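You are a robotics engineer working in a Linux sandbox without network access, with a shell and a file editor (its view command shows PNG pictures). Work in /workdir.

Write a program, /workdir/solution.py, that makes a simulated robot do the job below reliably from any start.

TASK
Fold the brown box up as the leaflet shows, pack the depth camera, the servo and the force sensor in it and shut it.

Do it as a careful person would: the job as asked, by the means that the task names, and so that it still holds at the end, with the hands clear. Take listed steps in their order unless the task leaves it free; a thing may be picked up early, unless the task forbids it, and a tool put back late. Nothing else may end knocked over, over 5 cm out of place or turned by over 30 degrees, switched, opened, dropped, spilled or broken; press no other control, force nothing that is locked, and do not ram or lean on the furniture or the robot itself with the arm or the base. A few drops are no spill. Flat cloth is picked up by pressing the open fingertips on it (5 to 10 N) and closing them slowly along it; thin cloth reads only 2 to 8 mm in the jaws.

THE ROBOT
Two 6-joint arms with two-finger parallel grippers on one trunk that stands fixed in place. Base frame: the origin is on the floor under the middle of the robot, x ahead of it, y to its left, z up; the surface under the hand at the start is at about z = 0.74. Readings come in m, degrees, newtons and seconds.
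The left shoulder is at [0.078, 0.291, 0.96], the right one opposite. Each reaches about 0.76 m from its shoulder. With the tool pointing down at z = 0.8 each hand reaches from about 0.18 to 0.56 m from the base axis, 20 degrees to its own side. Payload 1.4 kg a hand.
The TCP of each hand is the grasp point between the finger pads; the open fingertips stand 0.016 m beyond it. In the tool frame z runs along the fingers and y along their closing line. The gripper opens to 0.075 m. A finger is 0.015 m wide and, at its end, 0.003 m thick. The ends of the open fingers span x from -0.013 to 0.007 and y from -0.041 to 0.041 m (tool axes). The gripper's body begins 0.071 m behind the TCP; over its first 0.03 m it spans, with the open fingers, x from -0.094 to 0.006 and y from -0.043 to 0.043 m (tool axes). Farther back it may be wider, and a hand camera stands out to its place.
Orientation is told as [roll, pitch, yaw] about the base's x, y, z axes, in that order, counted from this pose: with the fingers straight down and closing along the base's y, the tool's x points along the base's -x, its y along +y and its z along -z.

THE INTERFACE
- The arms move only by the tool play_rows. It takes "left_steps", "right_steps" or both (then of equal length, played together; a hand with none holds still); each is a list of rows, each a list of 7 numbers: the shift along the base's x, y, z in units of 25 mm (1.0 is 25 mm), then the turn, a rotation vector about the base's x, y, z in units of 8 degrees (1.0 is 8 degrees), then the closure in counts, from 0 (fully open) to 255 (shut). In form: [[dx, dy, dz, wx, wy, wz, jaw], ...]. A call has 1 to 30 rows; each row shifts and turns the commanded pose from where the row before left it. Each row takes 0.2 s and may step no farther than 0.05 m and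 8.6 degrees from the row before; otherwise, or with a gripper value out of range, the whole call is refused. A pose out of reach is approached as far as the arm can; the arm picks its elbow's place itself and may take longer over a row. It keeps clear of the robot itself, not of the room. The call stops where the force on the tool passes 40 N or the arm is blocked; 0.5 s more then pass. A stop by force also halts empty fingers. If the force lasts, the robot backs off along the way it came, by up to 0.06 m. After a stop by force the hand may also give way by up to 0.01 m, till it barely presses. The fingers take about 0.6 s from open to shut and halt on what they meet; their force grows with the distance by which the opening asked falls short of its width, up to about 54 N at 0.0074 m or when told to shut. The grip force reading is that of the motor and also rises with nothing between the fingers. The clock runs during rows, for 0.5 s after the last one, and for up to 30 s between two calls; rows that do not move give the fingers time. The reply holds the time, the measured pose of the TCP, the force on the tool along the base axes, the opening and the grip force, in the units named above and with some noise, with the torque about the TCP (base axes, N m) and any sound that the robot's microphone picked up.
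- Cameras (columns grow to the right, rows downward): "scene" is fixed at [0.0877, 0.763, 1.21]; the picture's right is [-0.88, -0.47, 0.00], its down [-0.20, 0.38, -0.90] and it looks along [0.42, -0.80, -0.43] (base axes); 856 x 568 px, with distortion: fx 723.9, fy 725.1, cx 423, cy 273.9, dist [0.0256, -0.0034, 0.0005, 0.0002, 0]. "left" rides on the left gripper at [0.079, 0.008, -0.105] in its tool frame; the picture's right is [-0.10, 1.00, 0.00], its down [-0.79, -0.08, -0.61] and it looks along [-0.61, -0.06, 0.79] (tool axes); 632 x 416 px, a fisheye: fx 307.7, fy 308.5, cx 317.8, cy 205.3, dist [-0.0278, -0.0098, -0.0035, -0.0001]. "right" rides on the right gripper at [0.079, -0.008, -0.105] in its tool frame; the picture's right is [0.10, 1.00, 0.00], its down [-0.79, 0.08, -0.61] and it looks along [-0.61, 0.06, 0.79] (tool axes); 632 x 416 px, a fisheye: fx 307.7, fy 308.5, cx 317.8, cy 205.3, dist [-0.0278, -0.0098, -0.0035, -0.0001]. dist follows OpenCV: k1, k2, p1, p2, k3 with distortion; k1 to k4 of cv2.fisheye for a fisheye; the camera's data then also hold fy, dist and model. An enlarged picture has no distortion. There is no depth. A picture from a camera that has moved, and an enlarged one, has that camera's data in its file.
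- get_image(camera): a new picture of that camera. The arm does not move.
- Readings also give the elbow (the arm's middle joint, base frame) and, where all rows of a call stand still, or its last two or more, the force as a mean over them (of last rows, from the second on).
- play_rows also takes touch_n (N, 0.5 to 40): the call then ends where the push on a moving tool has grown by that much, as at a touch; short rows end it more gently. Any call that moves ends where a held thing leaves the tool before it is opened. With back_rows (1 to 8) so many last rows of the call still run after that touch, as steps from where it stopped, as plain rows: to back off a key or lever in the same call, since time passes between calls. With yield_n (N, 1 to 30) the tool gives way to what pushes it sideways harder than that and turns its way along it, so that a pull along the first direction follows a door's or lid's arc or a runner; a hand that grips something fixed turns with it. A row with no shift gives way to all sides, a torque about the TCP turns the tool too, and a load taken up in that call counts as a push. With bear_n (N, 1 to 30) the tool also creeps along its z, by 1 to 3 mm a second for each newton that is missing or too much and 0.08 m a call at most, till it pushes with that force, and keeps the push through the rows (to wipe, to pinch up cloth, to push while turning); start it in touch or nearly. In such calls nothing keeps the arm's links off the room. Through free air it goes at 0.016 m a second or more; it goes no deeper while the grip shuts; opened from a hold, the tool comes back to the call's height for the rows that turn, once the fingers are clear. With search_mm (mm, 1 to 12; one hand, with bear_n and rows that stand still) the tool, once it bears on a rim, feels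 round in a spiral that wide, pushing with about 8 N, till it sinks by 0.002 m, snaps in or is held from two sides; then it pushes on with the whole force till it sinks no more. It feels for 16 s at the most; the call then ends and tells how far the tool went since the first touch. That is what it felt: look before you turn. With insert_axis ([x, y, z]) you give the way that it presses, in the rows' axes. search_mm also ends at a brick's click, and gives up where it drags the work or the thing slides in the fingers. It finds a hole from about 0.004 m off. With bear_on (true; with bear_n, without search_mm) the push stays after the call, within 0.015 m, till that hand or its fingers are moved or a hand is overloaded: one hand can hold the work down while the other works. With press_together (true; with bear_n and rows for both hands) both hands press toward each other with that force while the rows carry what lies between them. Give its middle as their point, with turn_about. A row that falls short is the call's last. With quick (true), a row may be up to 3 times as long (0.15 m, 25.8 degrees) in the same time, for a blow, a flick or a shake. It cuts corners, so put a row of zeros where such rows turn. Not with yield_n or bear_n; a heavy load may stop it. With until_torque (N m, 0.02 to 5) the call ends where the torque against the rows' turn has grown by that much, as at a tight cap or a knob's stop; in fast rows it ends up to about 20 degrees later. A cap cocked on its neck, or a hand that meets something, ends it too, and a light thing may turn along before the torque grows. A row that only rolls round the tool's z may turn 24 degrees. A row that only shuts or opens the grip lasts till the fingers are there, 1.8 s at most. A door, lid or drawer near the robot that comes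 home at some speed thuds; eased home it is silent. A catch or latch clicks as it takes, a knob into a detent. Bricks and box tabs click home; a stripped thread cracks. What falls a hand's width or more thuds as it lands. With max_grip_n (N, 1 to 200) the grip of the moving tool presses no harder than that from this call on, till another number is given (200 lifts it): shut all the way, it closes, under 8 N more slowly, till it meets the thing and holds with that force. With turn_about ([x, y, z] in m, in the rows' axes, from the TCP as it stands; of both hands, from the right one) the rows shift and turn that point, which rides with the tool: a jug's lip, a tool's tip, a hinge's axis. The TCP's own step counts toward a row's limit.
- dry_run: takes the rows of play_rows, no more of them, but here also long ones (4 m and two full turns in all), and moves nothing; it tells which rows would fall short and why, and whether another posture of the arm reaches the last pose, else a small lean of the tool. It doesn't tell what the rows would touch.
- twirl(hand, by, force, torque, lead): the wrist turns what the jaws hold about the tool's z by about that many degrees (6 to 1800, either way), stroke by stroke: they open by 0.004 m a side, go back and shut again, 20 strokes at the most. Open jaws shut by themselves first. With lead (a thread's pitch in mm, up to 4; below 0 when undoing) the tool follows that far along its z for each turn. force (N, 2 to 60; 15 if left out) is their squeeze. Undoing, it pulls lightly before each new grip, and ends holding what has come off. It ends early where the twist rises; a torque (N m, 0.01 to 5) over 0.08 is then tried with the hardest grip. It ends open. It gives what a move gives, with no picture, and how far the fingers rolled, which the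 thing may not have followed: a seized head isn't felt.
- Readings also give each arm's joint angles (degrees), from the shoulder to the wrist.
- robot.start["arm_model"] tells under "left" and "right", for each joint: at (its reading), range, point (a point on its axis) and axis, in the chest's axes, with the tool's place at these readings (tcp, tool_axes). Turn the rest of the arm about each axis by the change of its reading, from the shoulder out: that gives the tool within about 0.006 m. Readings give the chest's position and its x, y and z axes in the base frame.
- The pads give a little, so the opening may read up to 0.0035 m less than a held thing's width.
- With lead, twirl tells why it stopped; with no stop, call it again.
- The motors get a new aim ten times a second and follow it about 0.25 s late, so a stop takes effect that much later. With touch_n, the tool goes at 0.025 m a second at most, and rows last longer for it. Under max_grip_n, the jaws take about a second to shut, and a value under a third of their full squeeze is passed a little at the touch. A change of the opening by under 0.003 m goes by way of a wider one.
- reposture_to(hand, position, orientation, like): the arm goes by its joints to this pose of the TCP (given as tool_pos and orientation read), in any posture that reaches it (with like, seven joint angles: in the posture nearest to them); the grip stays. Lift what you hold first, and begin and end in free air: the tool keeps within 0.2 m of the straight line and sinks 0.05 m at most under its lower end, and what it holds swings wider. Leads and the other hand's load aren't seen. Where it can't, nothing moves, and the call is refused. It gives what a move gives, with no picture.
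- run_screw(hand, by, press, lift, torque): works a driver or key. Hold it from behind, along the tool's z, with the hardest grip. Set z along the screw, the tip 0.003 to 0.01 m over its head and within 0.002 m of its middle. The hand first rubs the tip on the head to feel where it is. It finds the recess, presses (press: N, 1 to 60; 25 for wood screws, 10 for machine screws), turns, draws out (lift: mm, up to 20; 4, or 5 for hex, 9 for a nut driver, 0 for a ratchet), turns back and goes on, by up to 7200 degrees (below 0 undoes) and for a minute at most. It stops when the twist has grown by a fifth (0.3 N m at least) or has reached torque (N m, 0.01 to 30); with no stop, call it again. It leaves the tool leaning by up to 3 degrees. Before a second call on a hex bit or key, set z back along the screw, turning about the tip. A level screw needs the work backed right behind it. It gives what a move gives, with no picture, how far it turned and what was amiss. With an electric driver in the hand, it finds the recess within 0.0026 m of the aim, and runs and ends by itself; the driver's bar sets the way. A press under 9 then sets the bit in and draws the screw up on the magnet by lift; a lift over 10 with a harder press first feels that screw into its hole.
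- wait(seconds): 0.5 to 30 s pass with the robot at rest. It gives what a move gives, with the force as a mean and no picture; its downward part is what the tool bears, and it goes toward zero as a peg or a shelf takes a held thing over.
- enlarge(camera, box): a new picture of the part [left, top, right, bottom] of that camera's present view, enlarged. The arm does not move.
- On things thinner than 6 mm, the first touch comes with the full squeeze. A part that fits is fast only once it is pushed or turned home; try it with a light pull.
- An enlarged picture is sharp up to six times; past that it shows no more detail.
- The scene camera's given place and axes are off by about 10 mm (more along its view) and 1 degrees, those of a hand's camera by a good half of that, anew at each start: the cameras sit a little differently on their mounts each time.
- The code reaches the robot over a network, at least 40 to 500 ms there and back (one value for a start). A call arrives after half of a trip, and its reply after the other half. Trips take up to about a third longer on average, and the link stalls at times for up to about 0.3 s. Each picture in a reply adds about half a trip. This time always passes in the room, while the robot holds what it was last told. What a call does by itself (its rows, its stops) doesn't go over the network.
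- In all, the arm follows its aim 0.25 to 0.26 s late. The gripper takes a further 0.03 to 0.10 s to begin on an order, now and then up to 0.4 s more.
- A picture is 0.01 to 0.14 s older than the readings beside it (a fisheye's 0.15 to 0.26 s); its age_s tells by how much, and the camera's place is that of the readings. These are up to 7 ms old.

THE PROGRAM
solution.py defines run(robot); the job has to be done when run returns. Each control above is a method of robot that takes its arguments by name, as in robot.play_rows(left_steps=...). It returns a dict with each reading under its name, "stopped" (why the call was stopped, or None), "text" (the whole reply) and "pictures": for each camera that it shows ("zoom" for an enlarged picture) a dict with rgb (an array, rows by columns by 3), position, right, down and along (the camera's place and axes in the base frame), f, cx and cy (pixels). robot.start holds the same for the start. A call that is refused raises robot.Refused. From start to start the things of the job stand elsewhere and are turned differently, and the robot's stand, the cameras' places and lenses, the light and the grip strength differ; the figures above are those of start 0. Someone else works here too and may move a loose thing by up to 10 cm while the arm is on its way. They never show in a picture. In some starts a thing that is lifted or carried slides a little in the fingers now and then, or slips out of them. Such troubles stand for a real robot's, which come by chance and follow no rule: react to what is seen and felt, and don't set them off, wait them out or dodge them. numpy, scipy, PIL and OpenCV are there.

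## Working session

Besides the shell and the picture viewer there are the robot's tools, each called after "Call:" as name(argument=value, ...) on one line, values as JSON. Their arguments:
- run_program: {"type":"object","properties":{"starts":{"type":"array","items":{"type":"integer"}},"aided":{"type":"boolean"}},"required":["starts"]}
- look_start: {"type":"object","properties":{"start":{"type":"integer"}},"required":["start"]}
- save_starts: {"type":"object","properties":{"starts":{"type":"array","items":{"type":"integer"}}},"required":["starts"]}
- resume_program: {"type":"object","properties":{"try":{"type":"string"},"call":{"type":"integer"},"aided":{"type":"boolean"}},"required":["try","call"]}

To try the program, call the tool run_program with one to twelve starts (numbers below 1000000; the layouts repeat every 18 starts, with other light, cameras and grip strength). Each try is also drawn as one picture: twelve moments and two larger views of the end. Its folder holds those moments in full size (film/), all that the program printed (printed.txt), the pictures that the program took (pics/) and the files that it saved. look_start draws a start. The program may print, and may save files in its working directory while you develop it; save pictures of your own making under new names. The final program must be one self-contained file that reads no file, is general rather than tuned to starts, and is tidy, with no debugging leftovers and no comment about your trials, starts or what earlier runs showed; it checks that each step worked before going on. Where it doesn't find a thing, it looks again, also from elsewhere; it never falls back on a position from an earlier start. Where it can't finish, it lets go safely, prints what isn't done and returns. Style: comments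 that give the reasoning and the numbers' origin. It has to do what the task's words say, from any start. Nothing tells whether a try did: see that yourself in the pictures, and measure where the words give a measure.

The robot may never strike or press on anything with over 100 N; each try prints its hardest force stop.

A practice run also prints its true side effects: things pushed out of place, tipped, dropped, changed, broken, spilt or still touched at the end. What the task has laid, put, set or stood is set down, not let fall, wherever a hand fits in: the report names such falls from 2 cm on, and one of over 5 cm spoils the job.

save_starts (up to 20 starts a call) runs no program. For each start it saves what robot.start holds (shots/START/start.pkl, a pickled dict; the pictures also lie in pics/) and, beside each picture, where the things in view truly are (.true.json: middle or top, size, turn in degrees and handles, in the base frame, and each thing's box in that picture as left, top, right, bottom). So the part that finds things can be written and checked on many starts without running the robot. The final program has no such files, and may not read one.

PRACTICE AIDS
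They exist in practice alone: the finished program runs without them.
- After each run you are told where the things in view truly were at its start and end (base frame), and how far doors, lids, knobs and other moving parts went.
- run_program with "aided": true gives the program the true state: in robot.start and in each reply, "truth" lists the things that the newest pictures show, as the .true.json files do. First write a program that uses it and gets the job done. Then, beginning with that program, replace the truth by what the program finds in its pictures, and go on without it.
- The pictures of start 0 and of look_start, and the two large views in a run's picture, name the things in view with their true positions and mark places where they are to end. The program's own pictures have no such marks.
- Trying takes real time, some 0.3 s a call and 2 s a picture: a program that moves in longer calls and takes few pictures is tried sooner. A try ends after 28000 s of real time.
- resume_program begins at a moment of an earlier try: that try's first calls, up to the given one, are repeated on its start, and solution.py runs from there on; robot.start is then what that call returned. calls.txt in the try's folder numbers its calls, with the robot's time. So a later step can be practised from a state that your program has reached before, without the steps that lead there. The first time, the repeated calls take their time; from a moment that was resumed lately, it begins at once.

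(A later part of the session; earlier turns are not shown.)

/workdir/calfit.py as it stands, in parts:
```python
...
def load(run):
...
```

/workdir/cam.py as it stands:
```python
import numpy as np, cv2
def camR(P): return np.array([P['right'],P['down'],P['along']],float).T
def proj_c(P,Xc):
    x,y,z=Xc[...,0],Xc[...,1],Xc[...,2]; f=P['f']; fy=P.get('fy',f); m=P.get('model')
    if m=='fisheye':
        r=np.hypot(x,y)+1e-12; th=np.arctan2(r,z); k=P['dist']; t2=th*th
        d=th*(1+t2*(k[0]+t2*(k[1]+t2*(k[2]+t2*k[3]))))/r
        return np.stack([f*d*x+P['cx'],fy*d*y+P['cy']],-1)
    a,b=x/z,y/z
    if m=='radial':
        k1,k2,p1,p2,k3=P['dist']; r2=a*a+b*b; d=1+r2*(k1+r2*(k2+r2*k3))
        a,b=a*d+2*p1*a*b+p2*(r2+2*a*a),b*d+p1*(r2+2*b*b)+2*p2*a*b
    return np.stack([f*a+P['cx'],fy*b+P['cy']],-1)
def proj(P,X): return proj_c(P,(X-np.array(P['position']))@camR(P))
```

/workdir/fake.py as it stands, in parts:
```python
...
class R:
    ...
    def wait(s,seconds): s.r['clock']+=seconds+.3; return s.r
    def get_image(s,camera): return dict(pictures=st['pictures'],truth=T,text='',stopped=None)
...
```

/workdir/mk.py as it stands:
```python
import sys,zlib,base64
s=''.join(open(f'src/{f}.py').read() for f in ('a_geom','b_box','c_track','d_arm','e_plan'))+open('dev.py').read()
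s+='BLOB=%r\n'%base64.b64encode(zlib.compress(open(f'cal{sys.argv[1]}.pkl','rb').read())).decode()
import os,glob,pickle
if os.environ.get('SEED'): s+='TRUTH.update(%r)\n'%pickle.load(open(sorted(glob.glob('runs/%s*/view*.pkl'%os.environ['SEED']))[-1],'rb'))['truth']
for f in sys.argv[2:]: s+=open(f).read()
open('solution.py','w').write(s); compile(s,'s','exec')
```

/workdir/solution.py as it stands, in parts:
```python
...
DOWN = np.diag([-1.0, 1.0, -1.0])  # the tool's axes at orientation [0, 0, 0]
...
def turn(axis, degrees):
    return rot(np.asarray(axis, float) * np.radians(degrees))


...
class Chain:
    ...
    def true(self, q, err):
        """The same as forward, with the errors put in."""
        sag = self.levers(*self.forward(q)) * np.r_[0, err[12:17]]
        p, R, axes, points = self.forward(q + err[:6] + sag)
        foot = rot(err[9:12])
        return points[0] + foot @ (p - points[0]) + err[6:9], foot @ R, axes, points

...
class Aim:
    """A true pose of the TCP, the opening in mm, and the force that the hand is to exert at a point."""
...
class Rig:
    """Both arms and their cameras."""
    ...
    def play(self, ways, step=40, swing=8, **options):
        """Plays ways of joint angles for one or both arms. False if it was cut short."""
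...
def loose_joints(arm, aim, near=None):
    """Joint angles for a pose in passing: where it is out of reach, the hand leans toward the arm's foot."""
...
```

View /workdir/v/a.jpg

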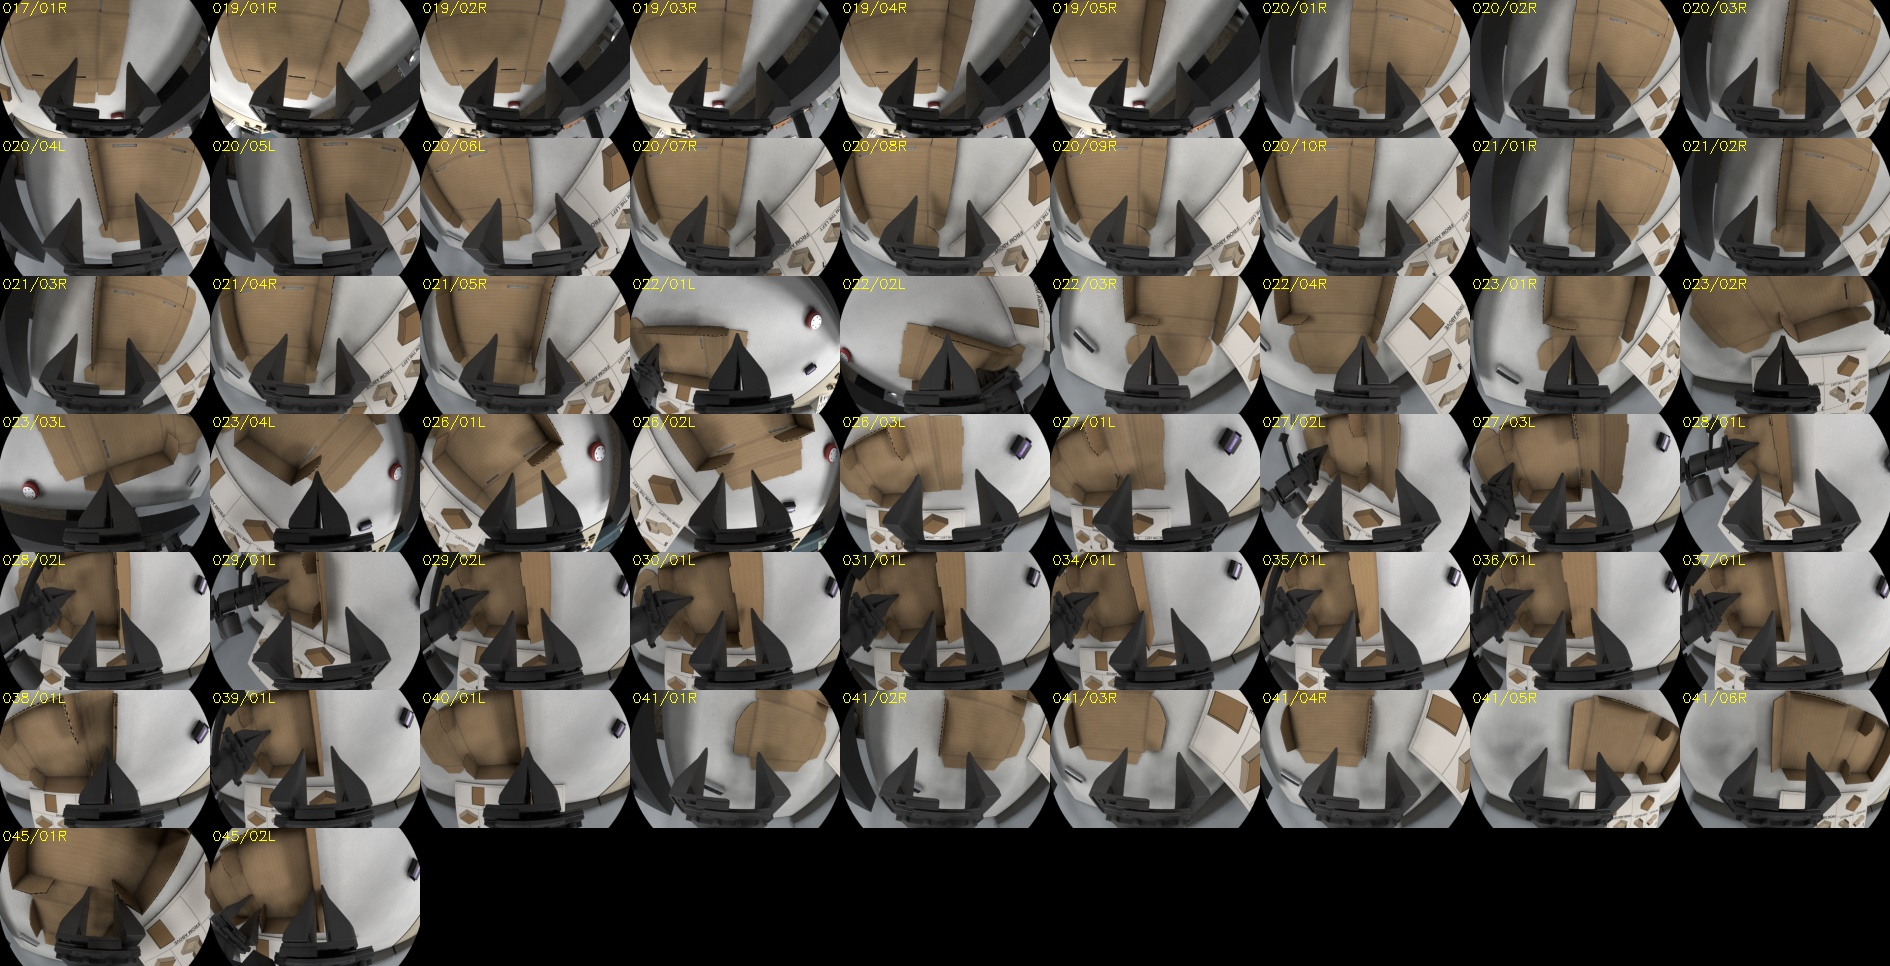

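```bash
cd /workdir && python3 lay.py && cat t2.py
```

```text
import pickle,sys,time
for f in ('a_geom','b_box','c_track'): exec(open(f'src/{f}.py').read())
np.set_printoptions(precision=2,suppress=True,linewidth=200)
def setup(run):
    D=pickle.load(open(f'runs/{run}/rec.pkl','rb')); N=['left','right']
    ch=[Chain(D['model'][n],[0,0,.96]) for n in N]; V=[]; mounts={}
    for r in D['rec']:
        if r['kind']!='pic' or r['cam']=='scene': continue
        e=N.index(r['cam']); p,R,q,g=r['hands'][r['cam']][:4]; P=r['pic']
        V.append(View(e,P,ch[e].solve(p,R,np.radians(q[Chain.JOINTS])),g)); t=r['truth']['brown box']
        mounts[e]=(R.T@(P['position']-p),R.T@Rotation.from_matrix(np.array([P['right'],P['down'],P['along']]).T).as_matrix())
    T=Tracker(ch,mounts); T.reset(T.BOX.start+np.array([0,1,5]),[*t['centre'][:2],np.radians(t['yaw'])],[.0004,.0004,.005])
    free=[]
    for e in (0,1):
        m=np.max([v.rgb.mean(2) for v in V if v.eye==e],0); free.append(np.float32(cv2.erode(np.uint8(m>120),np.ones((9,9)),borderValue=0)))
    return T,V,free
if __name__=='__main__':
  res=np.zeros(len(EDGE_AT)); cnt=res+1e-9
  for run in ('015_start6','015_start2','015_start11'):
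    T,V,free=setup(run); t0=time.time(); J=[]
    T.JITTER=np.r_[[0.7 * MM] * 3, [0.002] * 3]
    for v in V:
        x,C,keep,ok,left,at,nn=T.fit(v,free[v.eye],(36,24,14,8,4,3,3)); T.x,T.cov=x,C
    x0=T.x.copy(); T.cov=np.eye(len(x0))*1e-12; T.JITTER=np.r_[[5 * MM] * 3, [0.02] * 3]; out=[]
    for v in V:
        x,C,keep,ok,left,at,nn=T.fit(v,free[v.eye],(8,4,3,3)); J.append(np.r_[x[-6:-3]*1000,np.degrees(x[-3:]),ok.mean(),np.median(np.abs(left))])
        H=T.expect(v,x,free[v.eye]); sh=Shape(x[T.BOX]); sc=np.zeros(len(res)); sc[H[0]]=(H[4][:,T.BOX][:,:3]*(EDGE_OUT[H[0]]@sh.R[0].T)).sum(1)/1000
        k=keep[ok]; res[k]+=left[ok]*sc[k]; cnt[k]+=sc[k]**2
        out.append(T.camera(v,x)[:2])
    o,M=pickle.load(open(f'runs/{run}/pnp.pkl','rb'))
    for a,b in zip(o,out): a['tp'],a['tR']=b
    pickle.dump((o,M),open(f'runs/{run}/pnp.pkl','wb'))
    J=np.array(J); print(run,time.time()-t0,np.sqrt((J**2).mean(0)),J[:,6].min())
    for e in (0,1): r=x0[T.arm_slice(e)]; print(np.degrees(r[:6]),r[6:9]*1e3,np.degrees(r[9:12]),r[12:17]*1e3,r[17:20]*1e3,np.degrees(r[20:]))
  key=np.c_[EDGE_PANEL,EDGE_OUT[:,:2].round(3),(EDGE_AT*EDGE_OUT).sum(1).round(5)*1000]
  for k in np.unique(key,axis=0):
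    m=(key==k).all(1)
    if cnt[m].sum()>50: print(list(PANELS)[int(k[0])],k[1:],'%.2f'%(res[m].sum()/cnt[m].sum()),end=' | ')
```

View /workdir/v/a.jpg

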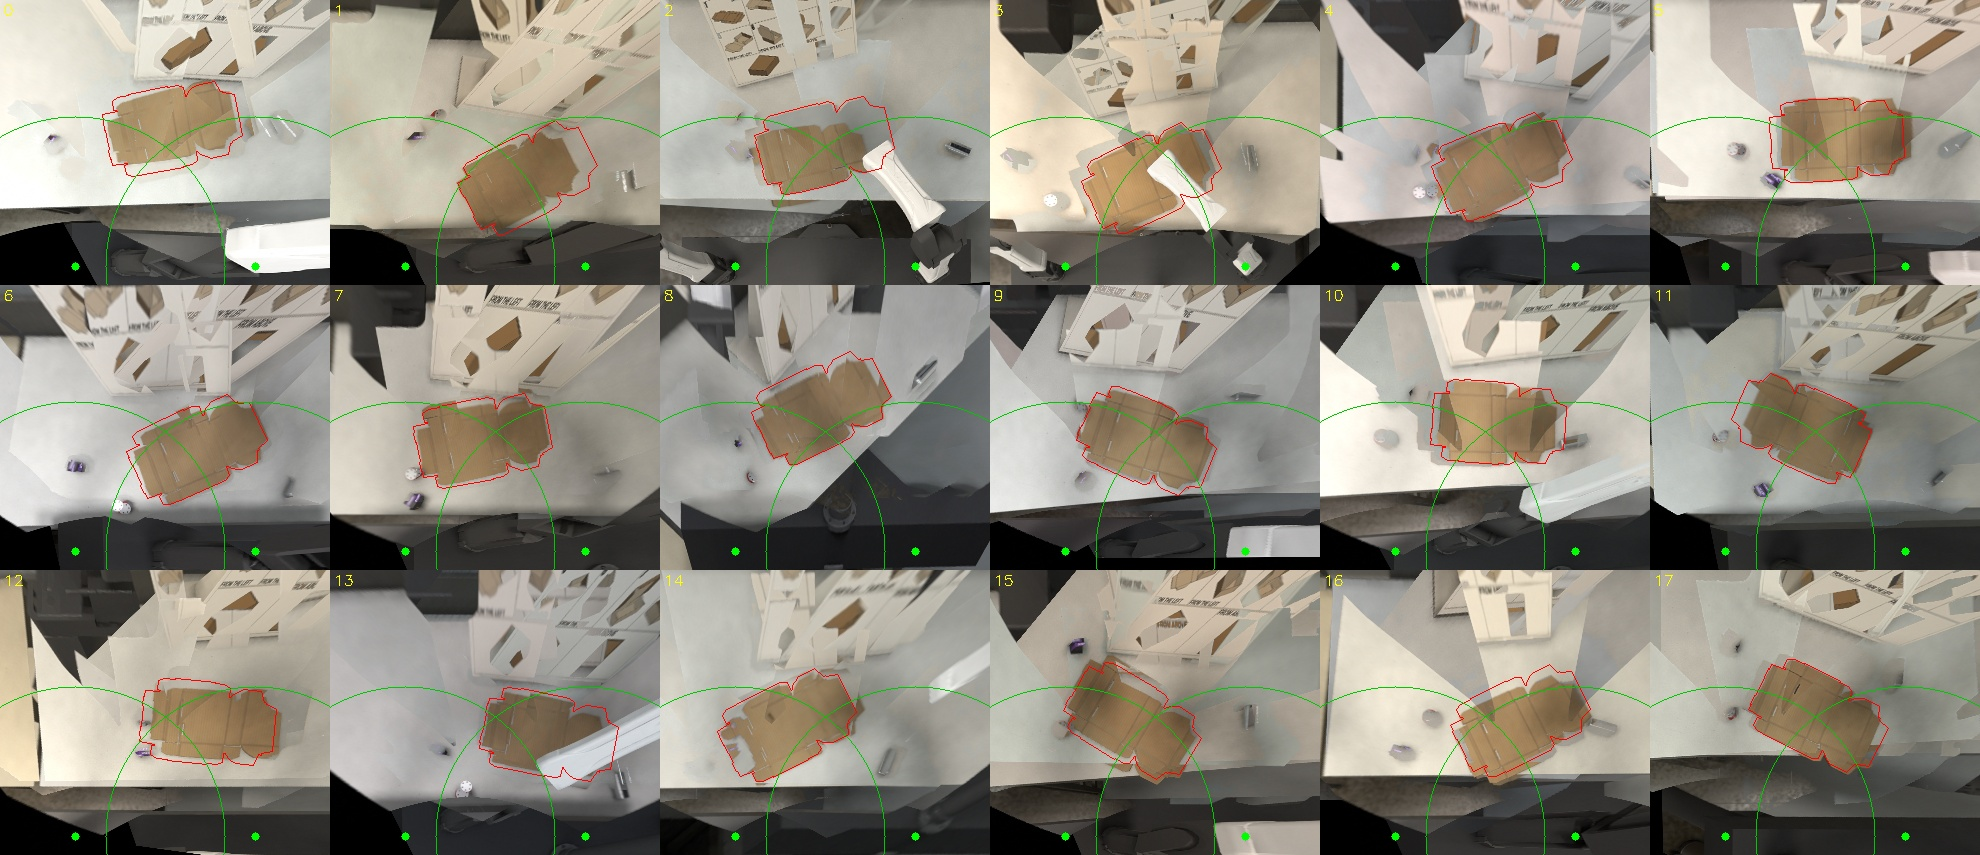

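```bash
cd /workdir && python3 - <<'E'
import pickle,json,glob,numpy as np
for i in range(18):
    d=pickle.load(open(f'shots/{i}/start.pkl','rb')); T={}
    for c in ['scene','left','right']:
        for t in json.load(open(f'shots/{i}/pics/000_{c}.true.json'))['things']: T[t['name']]=t
    print(i,np.round(d['chest position'],3),np.round(d['left_tool_pos'],2),np.round(d['right_tool_pos'],2),T['brown box']['centre'],T['brown box']['yaw'],[T[k]['centre'][:2] for k in ('depth camera','servo','force sensor') if k in T],[k for k in T if 'brown' not in k and k not in ('depth camera','servo','force sensor')])
E
mkdir -p old && cp -r src dev.py prim.py prim2.py mk.py old/ && mv e[0-9]*.py lib?.py calfit*.py t[1356].py old/
cat > s1.py <<'E'
import pickle
def run(robot):
    g=Rig(robot,robot.start); rec=[]
    for x,y,z,yaw,lean in ((.32,.24,1.02,0,0),(.34,.27,1.0,80,0),(.40,.24,1.0,-45,0),(.40,.16,.95,-90,0),(.34,.14,.88,-20,25)):
        W={}
        for a in g.arms:
            aim=Aim([x,y*a.side,z],turn(X,-lean*a.side)@turn(Z,yaw*a.side)@DOWN,75); q1=loose_joints(a,aim)
            W[a]=[(a.q+(q1-a.q)*k/12,75) for k in range(1,13)]
        ok=g.play(W); g.wait(.7)
        for a in g.arms:
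            r=robot.get_image(camera=a.name); rec.append(dict(eye=a.eye,pic=r['pictures'][a.name],q=a.q,gap=a.gap,qs=[b.q for b in g.arms],truth=r['truth'],ok=ok))
    pickle.dump(rec,open('rec.pkl','wb'))
E
cat src/[a-e]_*.py s1.py > solution.py && python3 fake.py 6
```

```text
0 [ 0.   -0.    0.96] [0.3  0.16 1.02] [ 0.28 -0.42  0.99] [0.514, 0.03, 0.741] -169.0 [[0.509, -0.331], [0.5, 0.39], [0.416, 0.334]] []
1 [ 0.   -0.    0.96] [0.27 0.44 1.01] [ 0.3  -0.16  0.99] [0.336, -0.061, 0.741] -153.0 [[0.356, -0.464], [0.499, 0.259], [0.574, 0.187]] []
2 [-0.    0.    0.96] [0.31 0.55 0.95] [ 0.32 -0.09  0.95] [0.456, 0.055, 0.741] -166.0 [[0.454, -0.442], [0.433, 0.245], [0.553, 0.273]] []
3 [-0.    0.    0.96] [0.37 0.3  0.95] [ 0.27 -0.06  1.  ] [0.336, 0.061, 0.741] -155.0 [[0.436, -0.336], [0.368, 0.387], [0.251, 0.277]] []
4 [0.   0.   0.96] [0.33 0.08 0.95] [ 0.3  -0.14  1.01] [0.378, -0.006, 0.741] -158.0 [[0.317, -0.532], [0.435, 0.214], [0.311, 0.177]] []
5 [-0.   -0.    0.96] [0.26 0.08 0.99] [ 0.3  -0.14  0.98] [0.481, -0.017, 0.741] -177.0 [[0.466, -0.436], [0.339, 0.165], [0.44, 0.283]] []
6 [-0.   -0.    0.96] [0.26 0.07 1.01] [ 0.35 -0.19  0.95] [0.382, -0.057, 0.741] -156.0 [[0.273, -0.378], [0.338, 0.31], [0.208, 0.145]] []
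7 [0.   0.   0.96] [0.31 0.25 0.95] [ 0.27 -0.03  0.95] [0.424, 0.095, 0.741] -169.0 [[0.313, -0.358], [0.23, 0.261], [0.318, 0.269]] []
8 [-0.    0.    0.96] [0.35 0.19 0.95] [ 0.33 -0.07  0.95] [0.519, 0.061, 0.741] -154.0 [[0.641, -0.317], [0.43, 0.274], [0.315, 0.235]] []
9 [-0.    0.    0.96] [0.29 0.17 1.03] [ 0.27 -0.06  0.98] [0.448, 0.078, 0.741] 157.0 [[0.549, -0.3], [0.317, 0.255], [0.551, 0.241]] []
10 [-0.   -0.    0.96] [0.29 0.16 1.02] [ 0.26 -0.07  0.99] [0.493, 0.011, 0.741] 176.0 [[0.416, -0.321], [0.582, 0.249], [0.451, 0.274]] []
11 [-0.    0.    0.96] [0.31 0.12 0.95] [ 0.32 -0.11  0.98] [0.453, -0.004, 0.741] -24.0 [[0.295, -0.354], [0.266, 0.202], [0.45, 0.329]] []
12 [ 0.   -0.    0.96] [0.33 0.08 0.95] [ 0.29 -0.17  1.02] [0.445, -0.088, 0.741] 174.0 [[0.4, -0.495], [0.335, 0.106], [0.442, 0.105]] []
13 [-0.    0.    0.96] [0.27 0.01 0.95] [ 0.31 -0.25  0.95] [0.408, -0.126, 0.741] 169.0 [[0.255, -0.418], [0.341, 0.161], [0.22, 0.08]] []
14 [0.   0.   0.96] [0.27 0.34 1.  ] [0.27 0.01 0.95] [0.411, 0.175, 0.741] -153.0 [[0.312, -0.189], [0.294, 0.412], [0.386, 0.39]] []
15 [-0.    0.    0.96] [0.34 0.21 0.95] [ 0.27 -0.05  1.  ] [0.471, 0.121, 0.741] 149.0 [[0.448, -0.325], [0.664, 0.267], [0.397, 0.31]] []
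16 [-0.    0.    0.96] [0.27 0.45 1.01] [ 0.29 -0.17  1.02] [0.427, -0.07, 0.741] -154.0 [[0.444, -0.382], [0.357, 0.274], [0.479, 0.184]] []
17 [0.   0.   0.96] [0.34 0.21 0.95] [ 0.32 -0.1   0.95] [0.486, 0.037, 0.741] 153.0 [[0.566, -0.294], [0.688, 0.246], [0.47, 0.269]] []
ok 28.200000000000003
```

Call:
run_program(starts=[1,3,8,12,15,17], aided=true)

```text
start 1: the program ran to its end; ended at 33 s after 20 calls; force stops 0; side effects: none; picture: runs/049_start1/film.png
truly, at the start (base frame, m): brown box middle [0.336, -0.061, 0.741], turned -153.0 degrees; depth camera middle [0.356, -0.464, 0.75], turned -171.0 degrees; brown box inside top [0.337, -0.062, 0.743], turned -153.0 degrees; servo middle [0.499, 0.259, 0.75], turned -87.0 degrees; force sensor middle [0.574, 0.187, 0.749], turned 70.0 degrees; brown box right back ear middle [0.277, -0.194, 0.741], turned to 0.0 degrees (shut 90.0, open 0.0); brown box right side middle [0.235, -0.113, 0.741], turned to 0.0 degrees (shut 90.0, open 0.0); brown box back wall middle [0.378, -0.142, 0.741], turned to -0.0 degrees (shut 90.0, open 0.0); brown box right lid wing middle [0.327, -0.269, 0.741], turned to 0.0 degrees (shut 90.0, open 0.0); brown box lid middle [0.418, -0.219, 0.741], turned to -0.0 degrees (shut 90.0, open 0.0); brown box right front ear middle [0.191, -0.029, 0.741], turned to -0.0 degrees (shut 90.0, open 0.0); brown box front wall middle [0.294, 0.021, 0.741], turned to -0.0 degrees (shut 90.0, open 0.0); brown box left back ear middle [0.479, -0.089, 0.741], turned to 0.0 degrees (shut 90.0, open 0.0); brown box wall top middle [0.282, 0.044, 0.741], turned to -0.0 degrees (shut 90.0, open 0.0); brown box lid flap middle [0.456, -0.292, 0.741], turned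 to 0.0 degrees (shut 90.0, open 0.0); brown box left side middle [0.437, -0.008, 0.741], turned to 0.0 degrees (shut 90.0, open 0.0)
truly, at the end (base frame, m): brown box middle [0.336, -0.061, 0.741], turned -153.0 degrees; depth camera middle [0.356, -0.464, 0.75], turned -171.0 degrees; brown box inside top [0.337, -0.062, 0.743], turned -153.0 degrees; servo middle [0.499, 0.259, 0.75], turned -87.0 degrees; force sensor middle [0.574, 0.187, 0.749], turned 70.0 degrees; brown box back wall middle [0.378, -0.142, 0.741], turned to -0.0 degrees (shut 90.0, open 0.0); brown box right back ear middle [0.277, -0.194, 0.741], turned to 0.0 degrees (shut 90.0, open 0.0); brown box left front ear middle [0.394, 0.075, 0.741], turned to -0.0 degrees (shut 90.0, open 0.0); brown box inner wall middle [0.27, 0.066, 0.741], turned to 0.0 degrees (shut 90.0, open 0.0); brown box lid middle [0.418, -0.219, 0.741], turned to -0.0 degrees (shut 90.0, open 0.0); brown box right side middle [0.235, -0.113, 0.741], turned to 0.0 degrees (shut 90.0, open 0.0); brown box wall top middle [0.282, 0.044, 0.741], turned to -0.0 degrees (shut 90.0, open 0.0); brown box right lid wing middle [0.327, -0.269, 0.741], turned to 0.0 degrees (shut 90.0, open 0.0); brown box front wall middle [0.294, 0.021, 0.741], turned to -0.0 degrees (shut 90.0, open 0.0); brown box left back ear middle [0.479, -0.089, 0.741], turned to 0.0 degrees (shut 90.0, open 0.0); brown box left side middle [0.437, -0.008, 0.741], turned to 0.0 degrees (shut 90.0, open 0.0)
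truly, parts that move: brown box right back ear turns from 90 (shut) to 0 (open) degrees: 0 at the start, 0 to 0 on the way, 0 at the end; brown box right side turns from 90 (shut) to 0 (open) degrees: 0 at the start, 0 to 0 on the way, 0 at the end; brown box back wall turns from 90 (shut) to 0 (open) degrees: -0 at the start, -0 to -0 on the way, -0 at the end; brown box right lid wing turns from 90 (shut) to 0 (open) degrees: 0 at the start, 0 to 0 on the way, 0 at the end; brown box lid turns from 90 (shut) to 0 (open) degrees: -0 at the start, -0 to -0 on the way, -0 at the end; brown box right front ear turns from 90 (shut) to 0 (open) degrees: -0 at the start, -0 to -0 on the way, -0 at the end; brown box front wall turns from 90 (shut) to 0 (open) degrees: -0 at the start, -0 to -0 on the way, -0 at the end; brown box left back ear turns from 90 (shut) to 0 (open) degrees: 0 at the start, 0 to 0 on the way, 0 at the end

start 3: the program ran to its end; ended at 31 s after 20 calls; force stops 0; side effects: none; picture: runs/049_start3/film.png
truly, at the start (base frame, m): brown box middle [0.336, 0.061, 0.741], turned -155.0 degrees; depth camera middle [0.436, -0.336, 0.75], turned 10.0 degrees; brown box inside top [0.337, 0.059, 0.743], turned -155.0 degrees; servo middle [0.368, 0.387, 0.75], turned -136.0 degrees; force sensor middle [0.251, 0.277, 0.749], turned -132.0 degrees; brown box left front ear middle [0.4, 0.194, 0.741], turned to -0.0 degrees (shut 90.0, open 0.0); brown box inner wall middle [0.276, 0.191, 0.741], turned to 0.0 degrees (shut 90.0, open 0.0); brown box right back ear middle [0.27, -0.07, 0.741], turned to 0.0 degrees (shut 90.0, open 0.0); brown box wall top middle [0.287, 0.168, 0.741], turned to -0.0 degrees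 (shut 90.0, open 0.0); brown box right lid wing middle [0.317, -0.147, 0.741], turned to 0.0 degrees (shut 90.0, open 0.0); brown box front wall middle [0.297, 0.144, 0.741], turned to -0.0 degrees (shut 90.0, open 0.0); brown box right side middle [0.232, 0.013, 0.741], turned to 0.0 degrees (shut 90.0, open 0.0); brown box back wall middle [0.374, -0.023, 0.741], turned to -0.0 degrees (shut 90.0, open 0.0); brown box lid middle [0.41, -0.101, 0.741], turned to -0.0 degrees (shut 90.0, open 0.0); brown box left side middle [0.44, 0.109, 0.741], turned to 0.0 degrees (shut 90.0, open 0.0); brown box right front ear middle [0.193, 0.099, 0.741], turned to -0.0 degrees (shut 90.0, open 0.0)
truly, at the end (base frame, m): brown box middle [0.336, 0.061, 0.741], turned -155.0 degrees; depth camera middle [0.436, -0.336, 0.75], turned 10.0 degrees; brown box inside top [0.337, 0.059, 0.743], turned -155.0 degrees; servo middle [0.368, 0.387, 0.75], turned -136.0 degrees; force sensor middle [0.251, 0.277, 0.749], turned -132.0 degrees; brown box right lid wing middle [0.317, -0.147, 0.741], turned to 0.0 degrees (shut 90.0, open 0.0); brown box front wall middle [0.297, 0.144, 0.741], turned to -0.0 degrees (shut 90.0, open 0.0); brown box wall top middle [0.287, 0.168, 0.741], turned to -0.0 degrees (shut 90.0, open 0.0); brown box lid middle [0.41, -0.101, 0.741], turned to -0.0 degrees (shut 90.0, open 0.0); brown box inner wall middle [0.276, 0.191, 0.741], turned to 0.0 degrees (shut 90.0, open 0.0); brown box left front ear middle [0.4, 0.194, 0.741], turned to -0.0 degrees (shut 90.0, open 0.0); brown box right back ear middle [0.27, -0.07, 0.741], turned to 0.0 degrees (shut 90.0, open 0.0); brown box lid flap middle [0.445, -0.176, 0.741], turned to 0.0 degrees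 (shut 90.0, open 0.0); brown box left side middle [0.44, 0.109, 0.741], turned to 0.0 degrees (shut 90.0, open 0.0); brown box back wall middle [0.374, -0.023, 0.741], turned to -0.0 degrees (shut 90.0, open 0.0); brown box right front ear middle [0.193, 0.099, 0.741], turned to -0.0 degrees (shut 90.0, open 0.0)
truly, parts that move: brown box left front ear turns from 90 (shut) to 0 (open) degrees: -0 at the start, -0 to -0 on the way, -0 at the end; brown box inner wall turns from 90 (shut) to 0 (open) degrees: 0 at the start, 0 to 0 on the way, 0 at the end; brown box right back ear turns from 90 (shut) to 0 (open) degrees: 0 at the start, 0 to 0 on the way, 0 at the end; brown box wall top turns from 90 (shut) to 0 (open) degrees: -0 at the start, -0 to -0 on the way, -0 at the end; brown box right lid wing turns from 90 (shut) to 0 (open) degrees: 0 at the start, 0 to 0 on the way, 0 at the end; brown box front wall turns from 90 (shut) to 0 (open) degrees: -0 at the start, -0 to -0 on the way, -0 at the end; brown box right side turns from 90 (shut) to 0 (open) degrees: 0 at the start, 0 to 0 on the way, 0 at the end; brown box back wall turns from 90 (shut) to 0 (open) degrees: -0 at the start, -0 to -0 on the way, -0 at the end

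start 8: the program ran to its end; ended at 29 s after 20 calls; force stops 0; side effects: none; picture: runs/049_start8/film.png
truly, at the start (base frame, m): brown box middle [0.519, 0.061, 0.741], turned -154.0 degrees; depth camera middle [0.641, -0.317, 0.75], turned 135.0 degrees; brown box inside top [0.52, 0.059, 0.743], turned -154.0 degrees; servo middle [0.43, 0.274, 0.75], turned -47.0 degrees; force sensor middle [0.315, 0.235, 0.749], turned 98.0 degrees; brown box right front ear middle [0.375, 0.095, 0.741], turned to -0.0 degrees (shut 90.0, open 0.0); brown box inner wall middle [0.456, 0.189, 0.741], turned to 0.0 degrees (shut 90.0, open 0.0); brown box wall top middle [0.467, 0.166, 0.741], turned to -0.0 degrees (shut 90.0, open 0.0); brown box right side middle [0.416, 0.01, 0.741], turned to 0.0 degrees (shut 90.0, open 0.0); brown box right back ear middle [0.457, -0.071, 0.741], turned to 0.0 degrees (shut 90.0, open 0.0); brown box front wall middle [0.479, 0.143, 0.741], turned to -0.0 degrees (shut 90.0, open 0.0); brown box right lid wing middle [0.505, -0.148, 0.741], turned to 0.0 degrees (shut 90.0, open 0.0); brown box left front ear middle [0.58, 0.196, 0.741], turned to -0.0 degrees (shut 90.0, open 0.0); brown box back wall middle [0.559, -0.022, 0.741], turned to -0.0 degrees (shut 90.0, open 0.0); brown box lid middle [0.597, -0.099, 0.741], turned to -0.0 degrees (shut 90.0, open 0.0); brown box left side middle [0.622, 0.111, 0.741], turned to 0.0 degrees (shut 90.0, open 0.0)
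truly, at the end (base frame, m): brown box middle [0.519, 0.061, 0.741], turned -154.0 degrees; depth camera middle [0.641, -0.317, 0.75], turned 135.0 degrees; brown box inside top [0.52, 0.059, 0.743], turned -154.0 degrees; servo middle [0.43, 0.274, 0.75], turned -47.0 degrees; force sensor middle [0.315, 0.235, 0.749], turned 98.0 degrees; brown box right front ear middle [0.375, 0.095, 0.741], turned to -0.0 degrees (shut 90.0, open 0.0); brown box inner wall middle [0.456, 0.189, 0.741], turned to 0.0 degrees (shut 90.0, open 0.0); brown box wall top middle [0.467, 0.166, 0.741], turned to -0.0 degrees (shut 90.0, open 0.0); brown box right back ear middle [0.457, -0.071, 0.741], turned to 0.0 degrees (shut 90.0, open 0.0); brown box front wall middle [0.479, 0.143, 0.741], turned to -0.0 degrees (shut 90.0, open 0.0); brown box right side middle [0.416, 0.01, 0.741], turned to 0.0 degrees (shut 90.0, open 0.0); brown box right lid wing middle [0.505, -0.148, 0.741], turned to 0.0 degrees (shut 90.0, open 0.0); brown box left front ear middle [0.58, 0.196, 0.741], turned to -0.0 degrees (shut 90.0, open 0.0); brown box back wall middle [0.559, -0.022, 0.741], turned to -0.0 degrees (shut 90.0, open 0.0); brown box lid middle [0.597, -0.099, 0.741], turned to -0.0 degrees (shut 90.0, open 0.0); brown box left side middle [0.622, 0.111, 0.741], turned to 0.0 degrees (shut 90.0, open 0.0)
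truly, parts that move: brown box right front ear turns from 90 (shut) to 0 (open) degrees: -0 at the start, -0 to -0 on the way, -0 at the end; brown box inner wall turns from 90 (shut) to 0 (open) degrees: 0 at the start, 0 to 0 on the way, 0 at the end; brown box wall top turns from 90 (shut) to 0 (open) degrees: -0 at the start, -0 to -0 on the way, -0 at the end; brown box right side turns from 90 (shut) to 0 (open) degrees: 0 at the start, 0 to 0 on the way, 0 at the end; brown box right back ear turns from 90 (shut) to 0 (open) degrees: 0 at the start, 0 to 0 on the way, 0 at the end; brown box front wall turns from 90 (shut) to 0 (open) degrees: -0 at the start, -0 to -0 on the way, -0 at the end; brown box right lid wing turns from 90 (shut) to 0 (open) degrees: 0 at the start, 0 to 0 on the way, 0 at the end; brown box left front ear turns from 90 (shut) to 0 (open) degrees: -0 at the start, -0 to -0 on the way, -0 at the end

start 12: the program ran to its end; ended at 37 s after 20 calls; force stops 0; side effects: none; picture: runs/049_start12/film.png
truly, at the start (base frame, m): brown box middle [0.445, -0.088, 0.741], turned 174.0 degrees; depth camera middle [0.4, -0.495, 0.75], turned -95.0 degrees; brown box inside top [0.445, -0.09, 0.743], turned 174.0 degrees; servo middle [0.335, 0.106, 0.75], turned 89.0 degrees; force sensor middle [0.442, 0.105, 0.749], turned -168.0 degrees; brown box right front ear middle [0.341, 0.017, 0.741], turned to -0.0 degrees (shut 90.0, open 0.0); brown box inner wall middle [0.46, 0.054, 0.741], turned to 0.0 degrees (shut 90.0, open 0.0); brown box wall top middle [0.457, 0.029, 0.741], turned to -0.0 degrees (shut 90.0, open 0.0); brown box front wall middle [0.455, 0.003, 0.741], turned to -0.0 degrees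 (shut 90.0, open 0.0); brown box right side middle [0.331, -0.076, 0.741], turned to 0.0 degrees (shut 90.0, open 0.0); brown box right back ear middle [0.322, -0.167, 0.741], turned to 0.0 degrees (shut 90.0, open 0.0); brown box right lid wing middle [0.323, -0.257, 0.741], turned to 0.0 degrees (shut 90.0, open 0.0); brown box back wall middle [0.436, -0.179, 0.741], turned to -0.0 degrees (shut 90.0, open 0.0); brown box left front ear middle [0.568, -0.006, 0.741], turned to -0.0 degrees (shut 90.0, open 0.0); brown box lid middle [0.427, -0.265, 0.741], turned to -0.0 degrees (shut 90.0, open 0.0); brown box left side middle [0.559, -0.1, 0.741], turned to 0.0 degrees (shut 90.0, open 0.0)
truly, at the end (base frame, m): brown box middle [0.445, -0.088, 0.741], turned 174.0 degrees; depth camera middle [0.4, -0.495, 0.75], turned -95.0 degrees; brown box inside top [0.445, -0.09, 0.743], turned 174.0 degrees; servo middle [0.335, 0.106, 0.75], turned 89.0 degrees; force sensor middle [0.442, 0.105, 0.749], turned -168.0 degrees; brown box right back ear middle [0.322, -0.167, 0.741], turned to 0.0 degrees (shut 90.0, open 0.0); brown box right side middle [0.331, -0.076, 0.741], turned to 0.0 degrees (shut 90.0, open 0.0); brown box back wall middle [0.436, -0.179, 0.741], turned to -0.0 degrees (shut 90.0, open 0.0); brown box right lid wing middle [0.323, -0.257, 0.741], turned to 0.0 degrees (shut 90.0, open 0.0); brown box right front ear middle [0.341, 0.017, 0.741], turned to -0.0 degrees (shut 90.0, open 0.0); brown box inner wall middle [0.46, 0.054, 0.741], turned to 0.0 degrees (shut 90.0, open 0.0); brown box lid middle [0.427, -0.265, 0.741], turned to -0.0 degrees (shut 90.0, open 0.0); brown box wall top middle [0.457, 0.029, 0.741], turned to -0.0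 degrees (shut 90.0, open 0.0); brown box front wall middle [0.455, 0.003, 0.741], turned to -0.0 degrees (shut 90.0, open 0.0); brown box left back ear middle [0.549, -0.19, 0.741], turned to 0.0 degrees (shut 90.0, open 0.0); brown box left side middle [0.559, -0.1, 0.741], turned to 0.0 degrees (shut 90.0, open 0.0)
truly, parts that move: brown box right front ear turns from 90 (shut) to 0 (open) degrees: -0 at the start, -0 to -0 on the way, -0 at the end; brown box inner wall turns from 90 (shut) to 0 (open) degrees: 0 at the start, 0 to 0 on the way, 0 at the end; brown box wall top turns from 90 (shut) to 0 (open) degrees: -0 at the start, -0 to -0 on the way, -0 at the end; brown box front wall turns from 90 (shut) to 0 (open) degrees: -0 at the start, -0 to -0 on the way, -0 at the end; brown box right side turns from 90 (shut) to 0 (open) degrees: 0 at the start, 0 to 0 on the way, 0 at the end; brown box right back ear turns from 90 (shut) to 0 (open) degrees: 0 at the start, 0 to 0 on the way, 0 at the end; brown box right lid wing turns from 90 (shut) to 0 (open) degrees: 0 at the start, 0 to 0 on the way, 0 at the end; brown box back wall turns from 90 (shut) to 0 (open) degrees: -0 at the start, -0 to -0 on the way, -0 at the end

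start 15: the program ran to its end; ended at 37 s after 20 calls; force stops 0; side effects: none; picture: runs/049_start15/film.png
truly, at the start (base frame, m): brown box middle [0.471, 0.121, 0.741], turned 149.0 degrees; depth camera middle [0.448, -0.325, 0.75], turned 0.0 degrees; brown box inside top [0.471, 0.12, 0.743], turned 149.0 degrees; servo middle [0.664, 0.267, 0.75], turned -82.0 degrees; force sensor middle [0.397, 0.31, 0.749], turned -55.0 degrees; brown box right side middle [0.374, 0.18, 0.741], turned to 0.0 degrees (shut 90.0, open 0.0); brown box right front ear middle [0.422, 0.261, 0.741], turned to -0.0 degrees (shut 90.0, open 0.0); brown box right back ear middle [0.327, 0.102, 0.741], turned to 0.0 degrees (shut 90.0, open 0.0); brown box right lid wing middle [0.289, 0.02, 0.741], turned to 0.0 degrees (shut 90.0, open 0.0); brown box lid flap middle [0.337, -0.102, 0.741], turned to 0.0 degrees (shut 90.0, open 0.0); brown box lid middle [0.379, -0.032, 0.741], turned to -0.0 degrees (shut 90.0, open 0.0); brown box front wall middle [0.519, 0.2, 0.741], turned to -0.0 degrees (shut 90.0, open 0.0); brown box back wall middle [0.424, 0.043, 0.741], turned to -0.0 degrees (shut 90.0, open 0.0); brown box wall top middle [0.532, 0.222, 0.741], turned to -0.0 degrees (shut 90.0, open 0.0); brown box inner wall middle [0.545, 0.244, 0.741], turned to 0.0 degrees (shut 90.0, open 0.0); brown box left lid wing middle [0.467, -0.087, 0.741], turned to 0.0 degrees (shut 90.0, open 0.0)
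truly, at the end (base frame, m): brown box middle [0.471, 0.121, 0.741], turned 149.0 degrees; depth camera middle [0.448, -0.325, 0.75], turned 0.0 degrees; brown box inside top [0.471, 0.12, 0.743], turned 149.0 degrees; servo middle [0.664, 0.267, 0.75], turned -82.0 degrees; force sensor middle [0.397, 0.31, 0.749], turned -55.0 degrees; brown box lid flap middle [0.337, -0.102, 0.741], turned to 0.0 degrees (shut 90.0, open 0.0); brown box right back ear middle [0.327, 0.102, 0.741], turned to 0.0 degrees (shut 90.0, open 0.0); brown box right side middle [0.374, 0.18, 0.741], turned to 0.0 degrees (shut 90.0, open 0.0); brown box lid middle [0.379, -0.032, 0.741], turned to -0.0 degrees (shut 90.0, open 0.0); brown box back wall middle [0.424, 0.043, 0.741], turned to -0.0 degrees (shut 90.0, open 0.0); brown box right lid wing middle [0.289, 0.02, 0.741], turned to 0.0 degrees (shut 90.0, open 0.0); brown box left lid wing middle [0.467, -0.087, 0.741], turned to 0.0 degrees (shut 90.0, open 0.0); brown box right front ear middle [0.422, 0.261, 0.741], turned to -0.0 degrees (shut 90.0, open 0.0); brown box front wall middle [0.519, 0.2, 0.741], turned to -0.0 degrees (shut 90.0, open 0.0); brown box wall top middle [0.532, 0.222, 0.741], turned to -0.0 degrees (shut 90.0, open 0.0); brown box left back ear middle [0.522, -0.016, 0.741], turned to 0.0 degrees (shut 90.0, open 0.0)
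truly, parts that move: brown box right side turns from 90 (shut) to 0 (open) degrees: 0 at the start, 0 to 0 on the way, 0 at the end; brown box right front ear turns from 90 (shut) to 0 (open) degrees: -0 at the start, -0 to -0 on the way, -0 at the end; brown box right back ear turns from 90 (shut) to 0 (open) degrees: 0 at the start, 0 to 0 on the way, 0 at the end; brown box right lid wing turns from 90 (shut) to 0 (open) degrees: 0 at the start, 0 to 0 on the way, 0 at the end; brown box lid flap turns from 90 (shut) to 0 (open) degrees: 0 at the start, 0 to 0 on the way, 0 at the end; brown box lid turns from 90 (shut) to 0 (open) degrees: -0 at the start, -0 to -0 on the way, -0 at the end; brown box front wall turns from 90 (shut) to 0 (open) degrees: -0 at the start, -0 to -0 on the way, -0 at the end; brown box back wall turns from 90 (shut) to 0 (open) degrees: -0 at the start, -0 to -0 on the way, -0 at the end

start 17: the program ran to its end; ended at 39 s after 20 calls; force stops 0; side effects: none; picture: runs/049_start17/film.png
truly, at the start (base frame, m): brown box middle [0.486, 0.037, 0.741], turned 153.0 degrees; depth camera middle [0.566, -0.294, 0.75], turned 173.0 degrees; brown box inside top [0.485, 0.036, 0.743], turned 153.0 degrees; servo middle [0.688, 0.246, 0.75], turned 53.0 degrees; force sensor middle [0.47, 0.269, 0.749], turned -67.0 degrees; brown box right lid wing middle [0.311, -0.077, 0.741], turned to 0.0 degrees (shut 90.0, open 0.0); brown box lid middle [0.405, -0.122, 0.741], turned to -0.0 degrees (shut 90.0, open 0.0); brown box right front ear middle [0.427, 0.173, 0.741], turned to -0.0 degrees (shut 90.0, open 0.0); brown box lid flap middle [0.367, -0.195, 0.741], turned to 0.0 degrees (shut 90.0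, open 0.0); brown box right back ear middle [0.343, 0.008, 0.741], turned to 0.0 degrees (shut 90.0, open 0.0); brown box right side middle [0.384, 0.089, 0.741], turned to 0.0 degrees (shut 90.0, open 0.0); brown box back wall middle [0.444, -0.045, 0.741], turned to -0.0 degrees (shut 90.0, open 0.0); brown box left lid wing middle [0.496, -0.171, 0.741], turned to 0.0 degrees (shut 90.0, open 0.0); brown box front wall middle [0.527, 0.119, 0.741], turned to -0.0 degrees (shut 90.0, open 0.0); brown box wall top middle [0.539, 0.142, 0.741], turned to -0.0 degrees (shut 90.0, open 0.0); brown box inner wall middle [0.551, 0.165, 0.741], turned to 0.0 degrees (shut 90.0, open 0.0)
truly, at the end (base frame, m): brown box middle [0.486, 0.037, 0.741], turned 153.0 degrees; depth camera middle [0.566, -0.294, 0.75], turned 173.0 degrees; brown box inside top [0.485, 0.036, 0.743], turned 153.0 degrees; servo middle [0.688, 0.246, 0.75], turned 53.0 degrees; force sensor middle [0.47, 0.269, 0.749], turned -67.0 degrees; brown box lid flap middle [0.367, -0.195, 0.741], turned to 0.0 degrees (shut 90.0, open 0.0); brown box lid middle [0.405, -0.122, 0.741], turned to -0.0 degrees (shut 90.0, open 0.0); brown box right side middle [0.384, 0.089, 0.741], turned to 0.0 degrees (shut 90.0, open 0.0); brown box right lid wing middle [0.311, -0.077, 0.741], turned to 0.0 degrees (shut 90.0, open 0.0); brown box right front ear middle [0.427, 0.173, 0.741], turned to -0.0 degrees (shut 90.0, open 0.0); brown box right back ear middle [0.343, 0.008, 0.741], turned to 0.0 degrees (shut 90.0, open 0.0); brown box back wall middle [0.444, -0.045, 0.741], turned to -0.0 degrees (shut 90.0, open 0.0); brown box left lid wing middle [0.496, -0.171, 0.741], turned to 0.0 degrees (shut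 90.0, open 0.0); brown box front wall middle [0.527, 0.119, 0.741], turned to -0.0 degrees (shut 90.0, open 0.0); brown box wall top middle [0.539, 0.142, 0.741], turned to -0.0 degrees (shut 90.0, open 0.0); brown box left back ear middle [0.546, -0.096, 0.741], turned to 0.0 degrees (shut 90.0, open 0.0)
truly, parts that move: brown box right lid wing turns from 90 (shut) to 0 (open) degrees: 0 at the start, 0 to 0 on the way, 0 at the end; brown box lid turns from 90 (shut) to 0 (open) degrees: -0 at the start, -0 to -0 on the way, -0 at the end; brown box right front ear turns from 90 (shut) to 0 (open) degrees: -0 at the start, -0 to -0 on the way, -0 at the end; brown box lid flap turns from 90 (shut) to 0 (open) degrees: 0 at the start, 0 to 0 on the way, 0 at the end; brown box right back ear turns from 90 (shut) to 0 (open) degrees: 0 at the start, 0 to 0 on the way, 0 at the end; brown box right side turns from 90 (shut) to 0 (open) degrees: 0 at the start, 0 to 0 on the way, 0 at the end; brown box back wall turns from 90 (shut) to 0 (open) degrees: -0 at the start, -0 to -0 on the way, -0 at the end; brown box left lid wing turns from 90 (shut) to 0 (open) degrees: 0 at the start, 0 to 0 on the way, 0 at the end
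```

```bash
cd /workdir; python3 - <<'E'
import glob,pickle,numpy as np,cv2
rows=[]
for s in (3,8,15):
    D=pickle.load(open(f'runs/049_start{s}/rec.pkl','rb')); print([d['ok'] for d in D[::2]])
    for e in (0,1): rows.append(np.hstack([cv2.resize(d['pic']['rgb'][::-1,::-1,::-1],(316,208),interpolation=cv2.INTER_AREA) for d in D[e::2]]))
cv2.imwrite('v/a.jpg',np.vstack(rows))
E
```

```text
[True, True, True, True, True]
[True, True, True, True, True]
[True, True, True, True, True]
```

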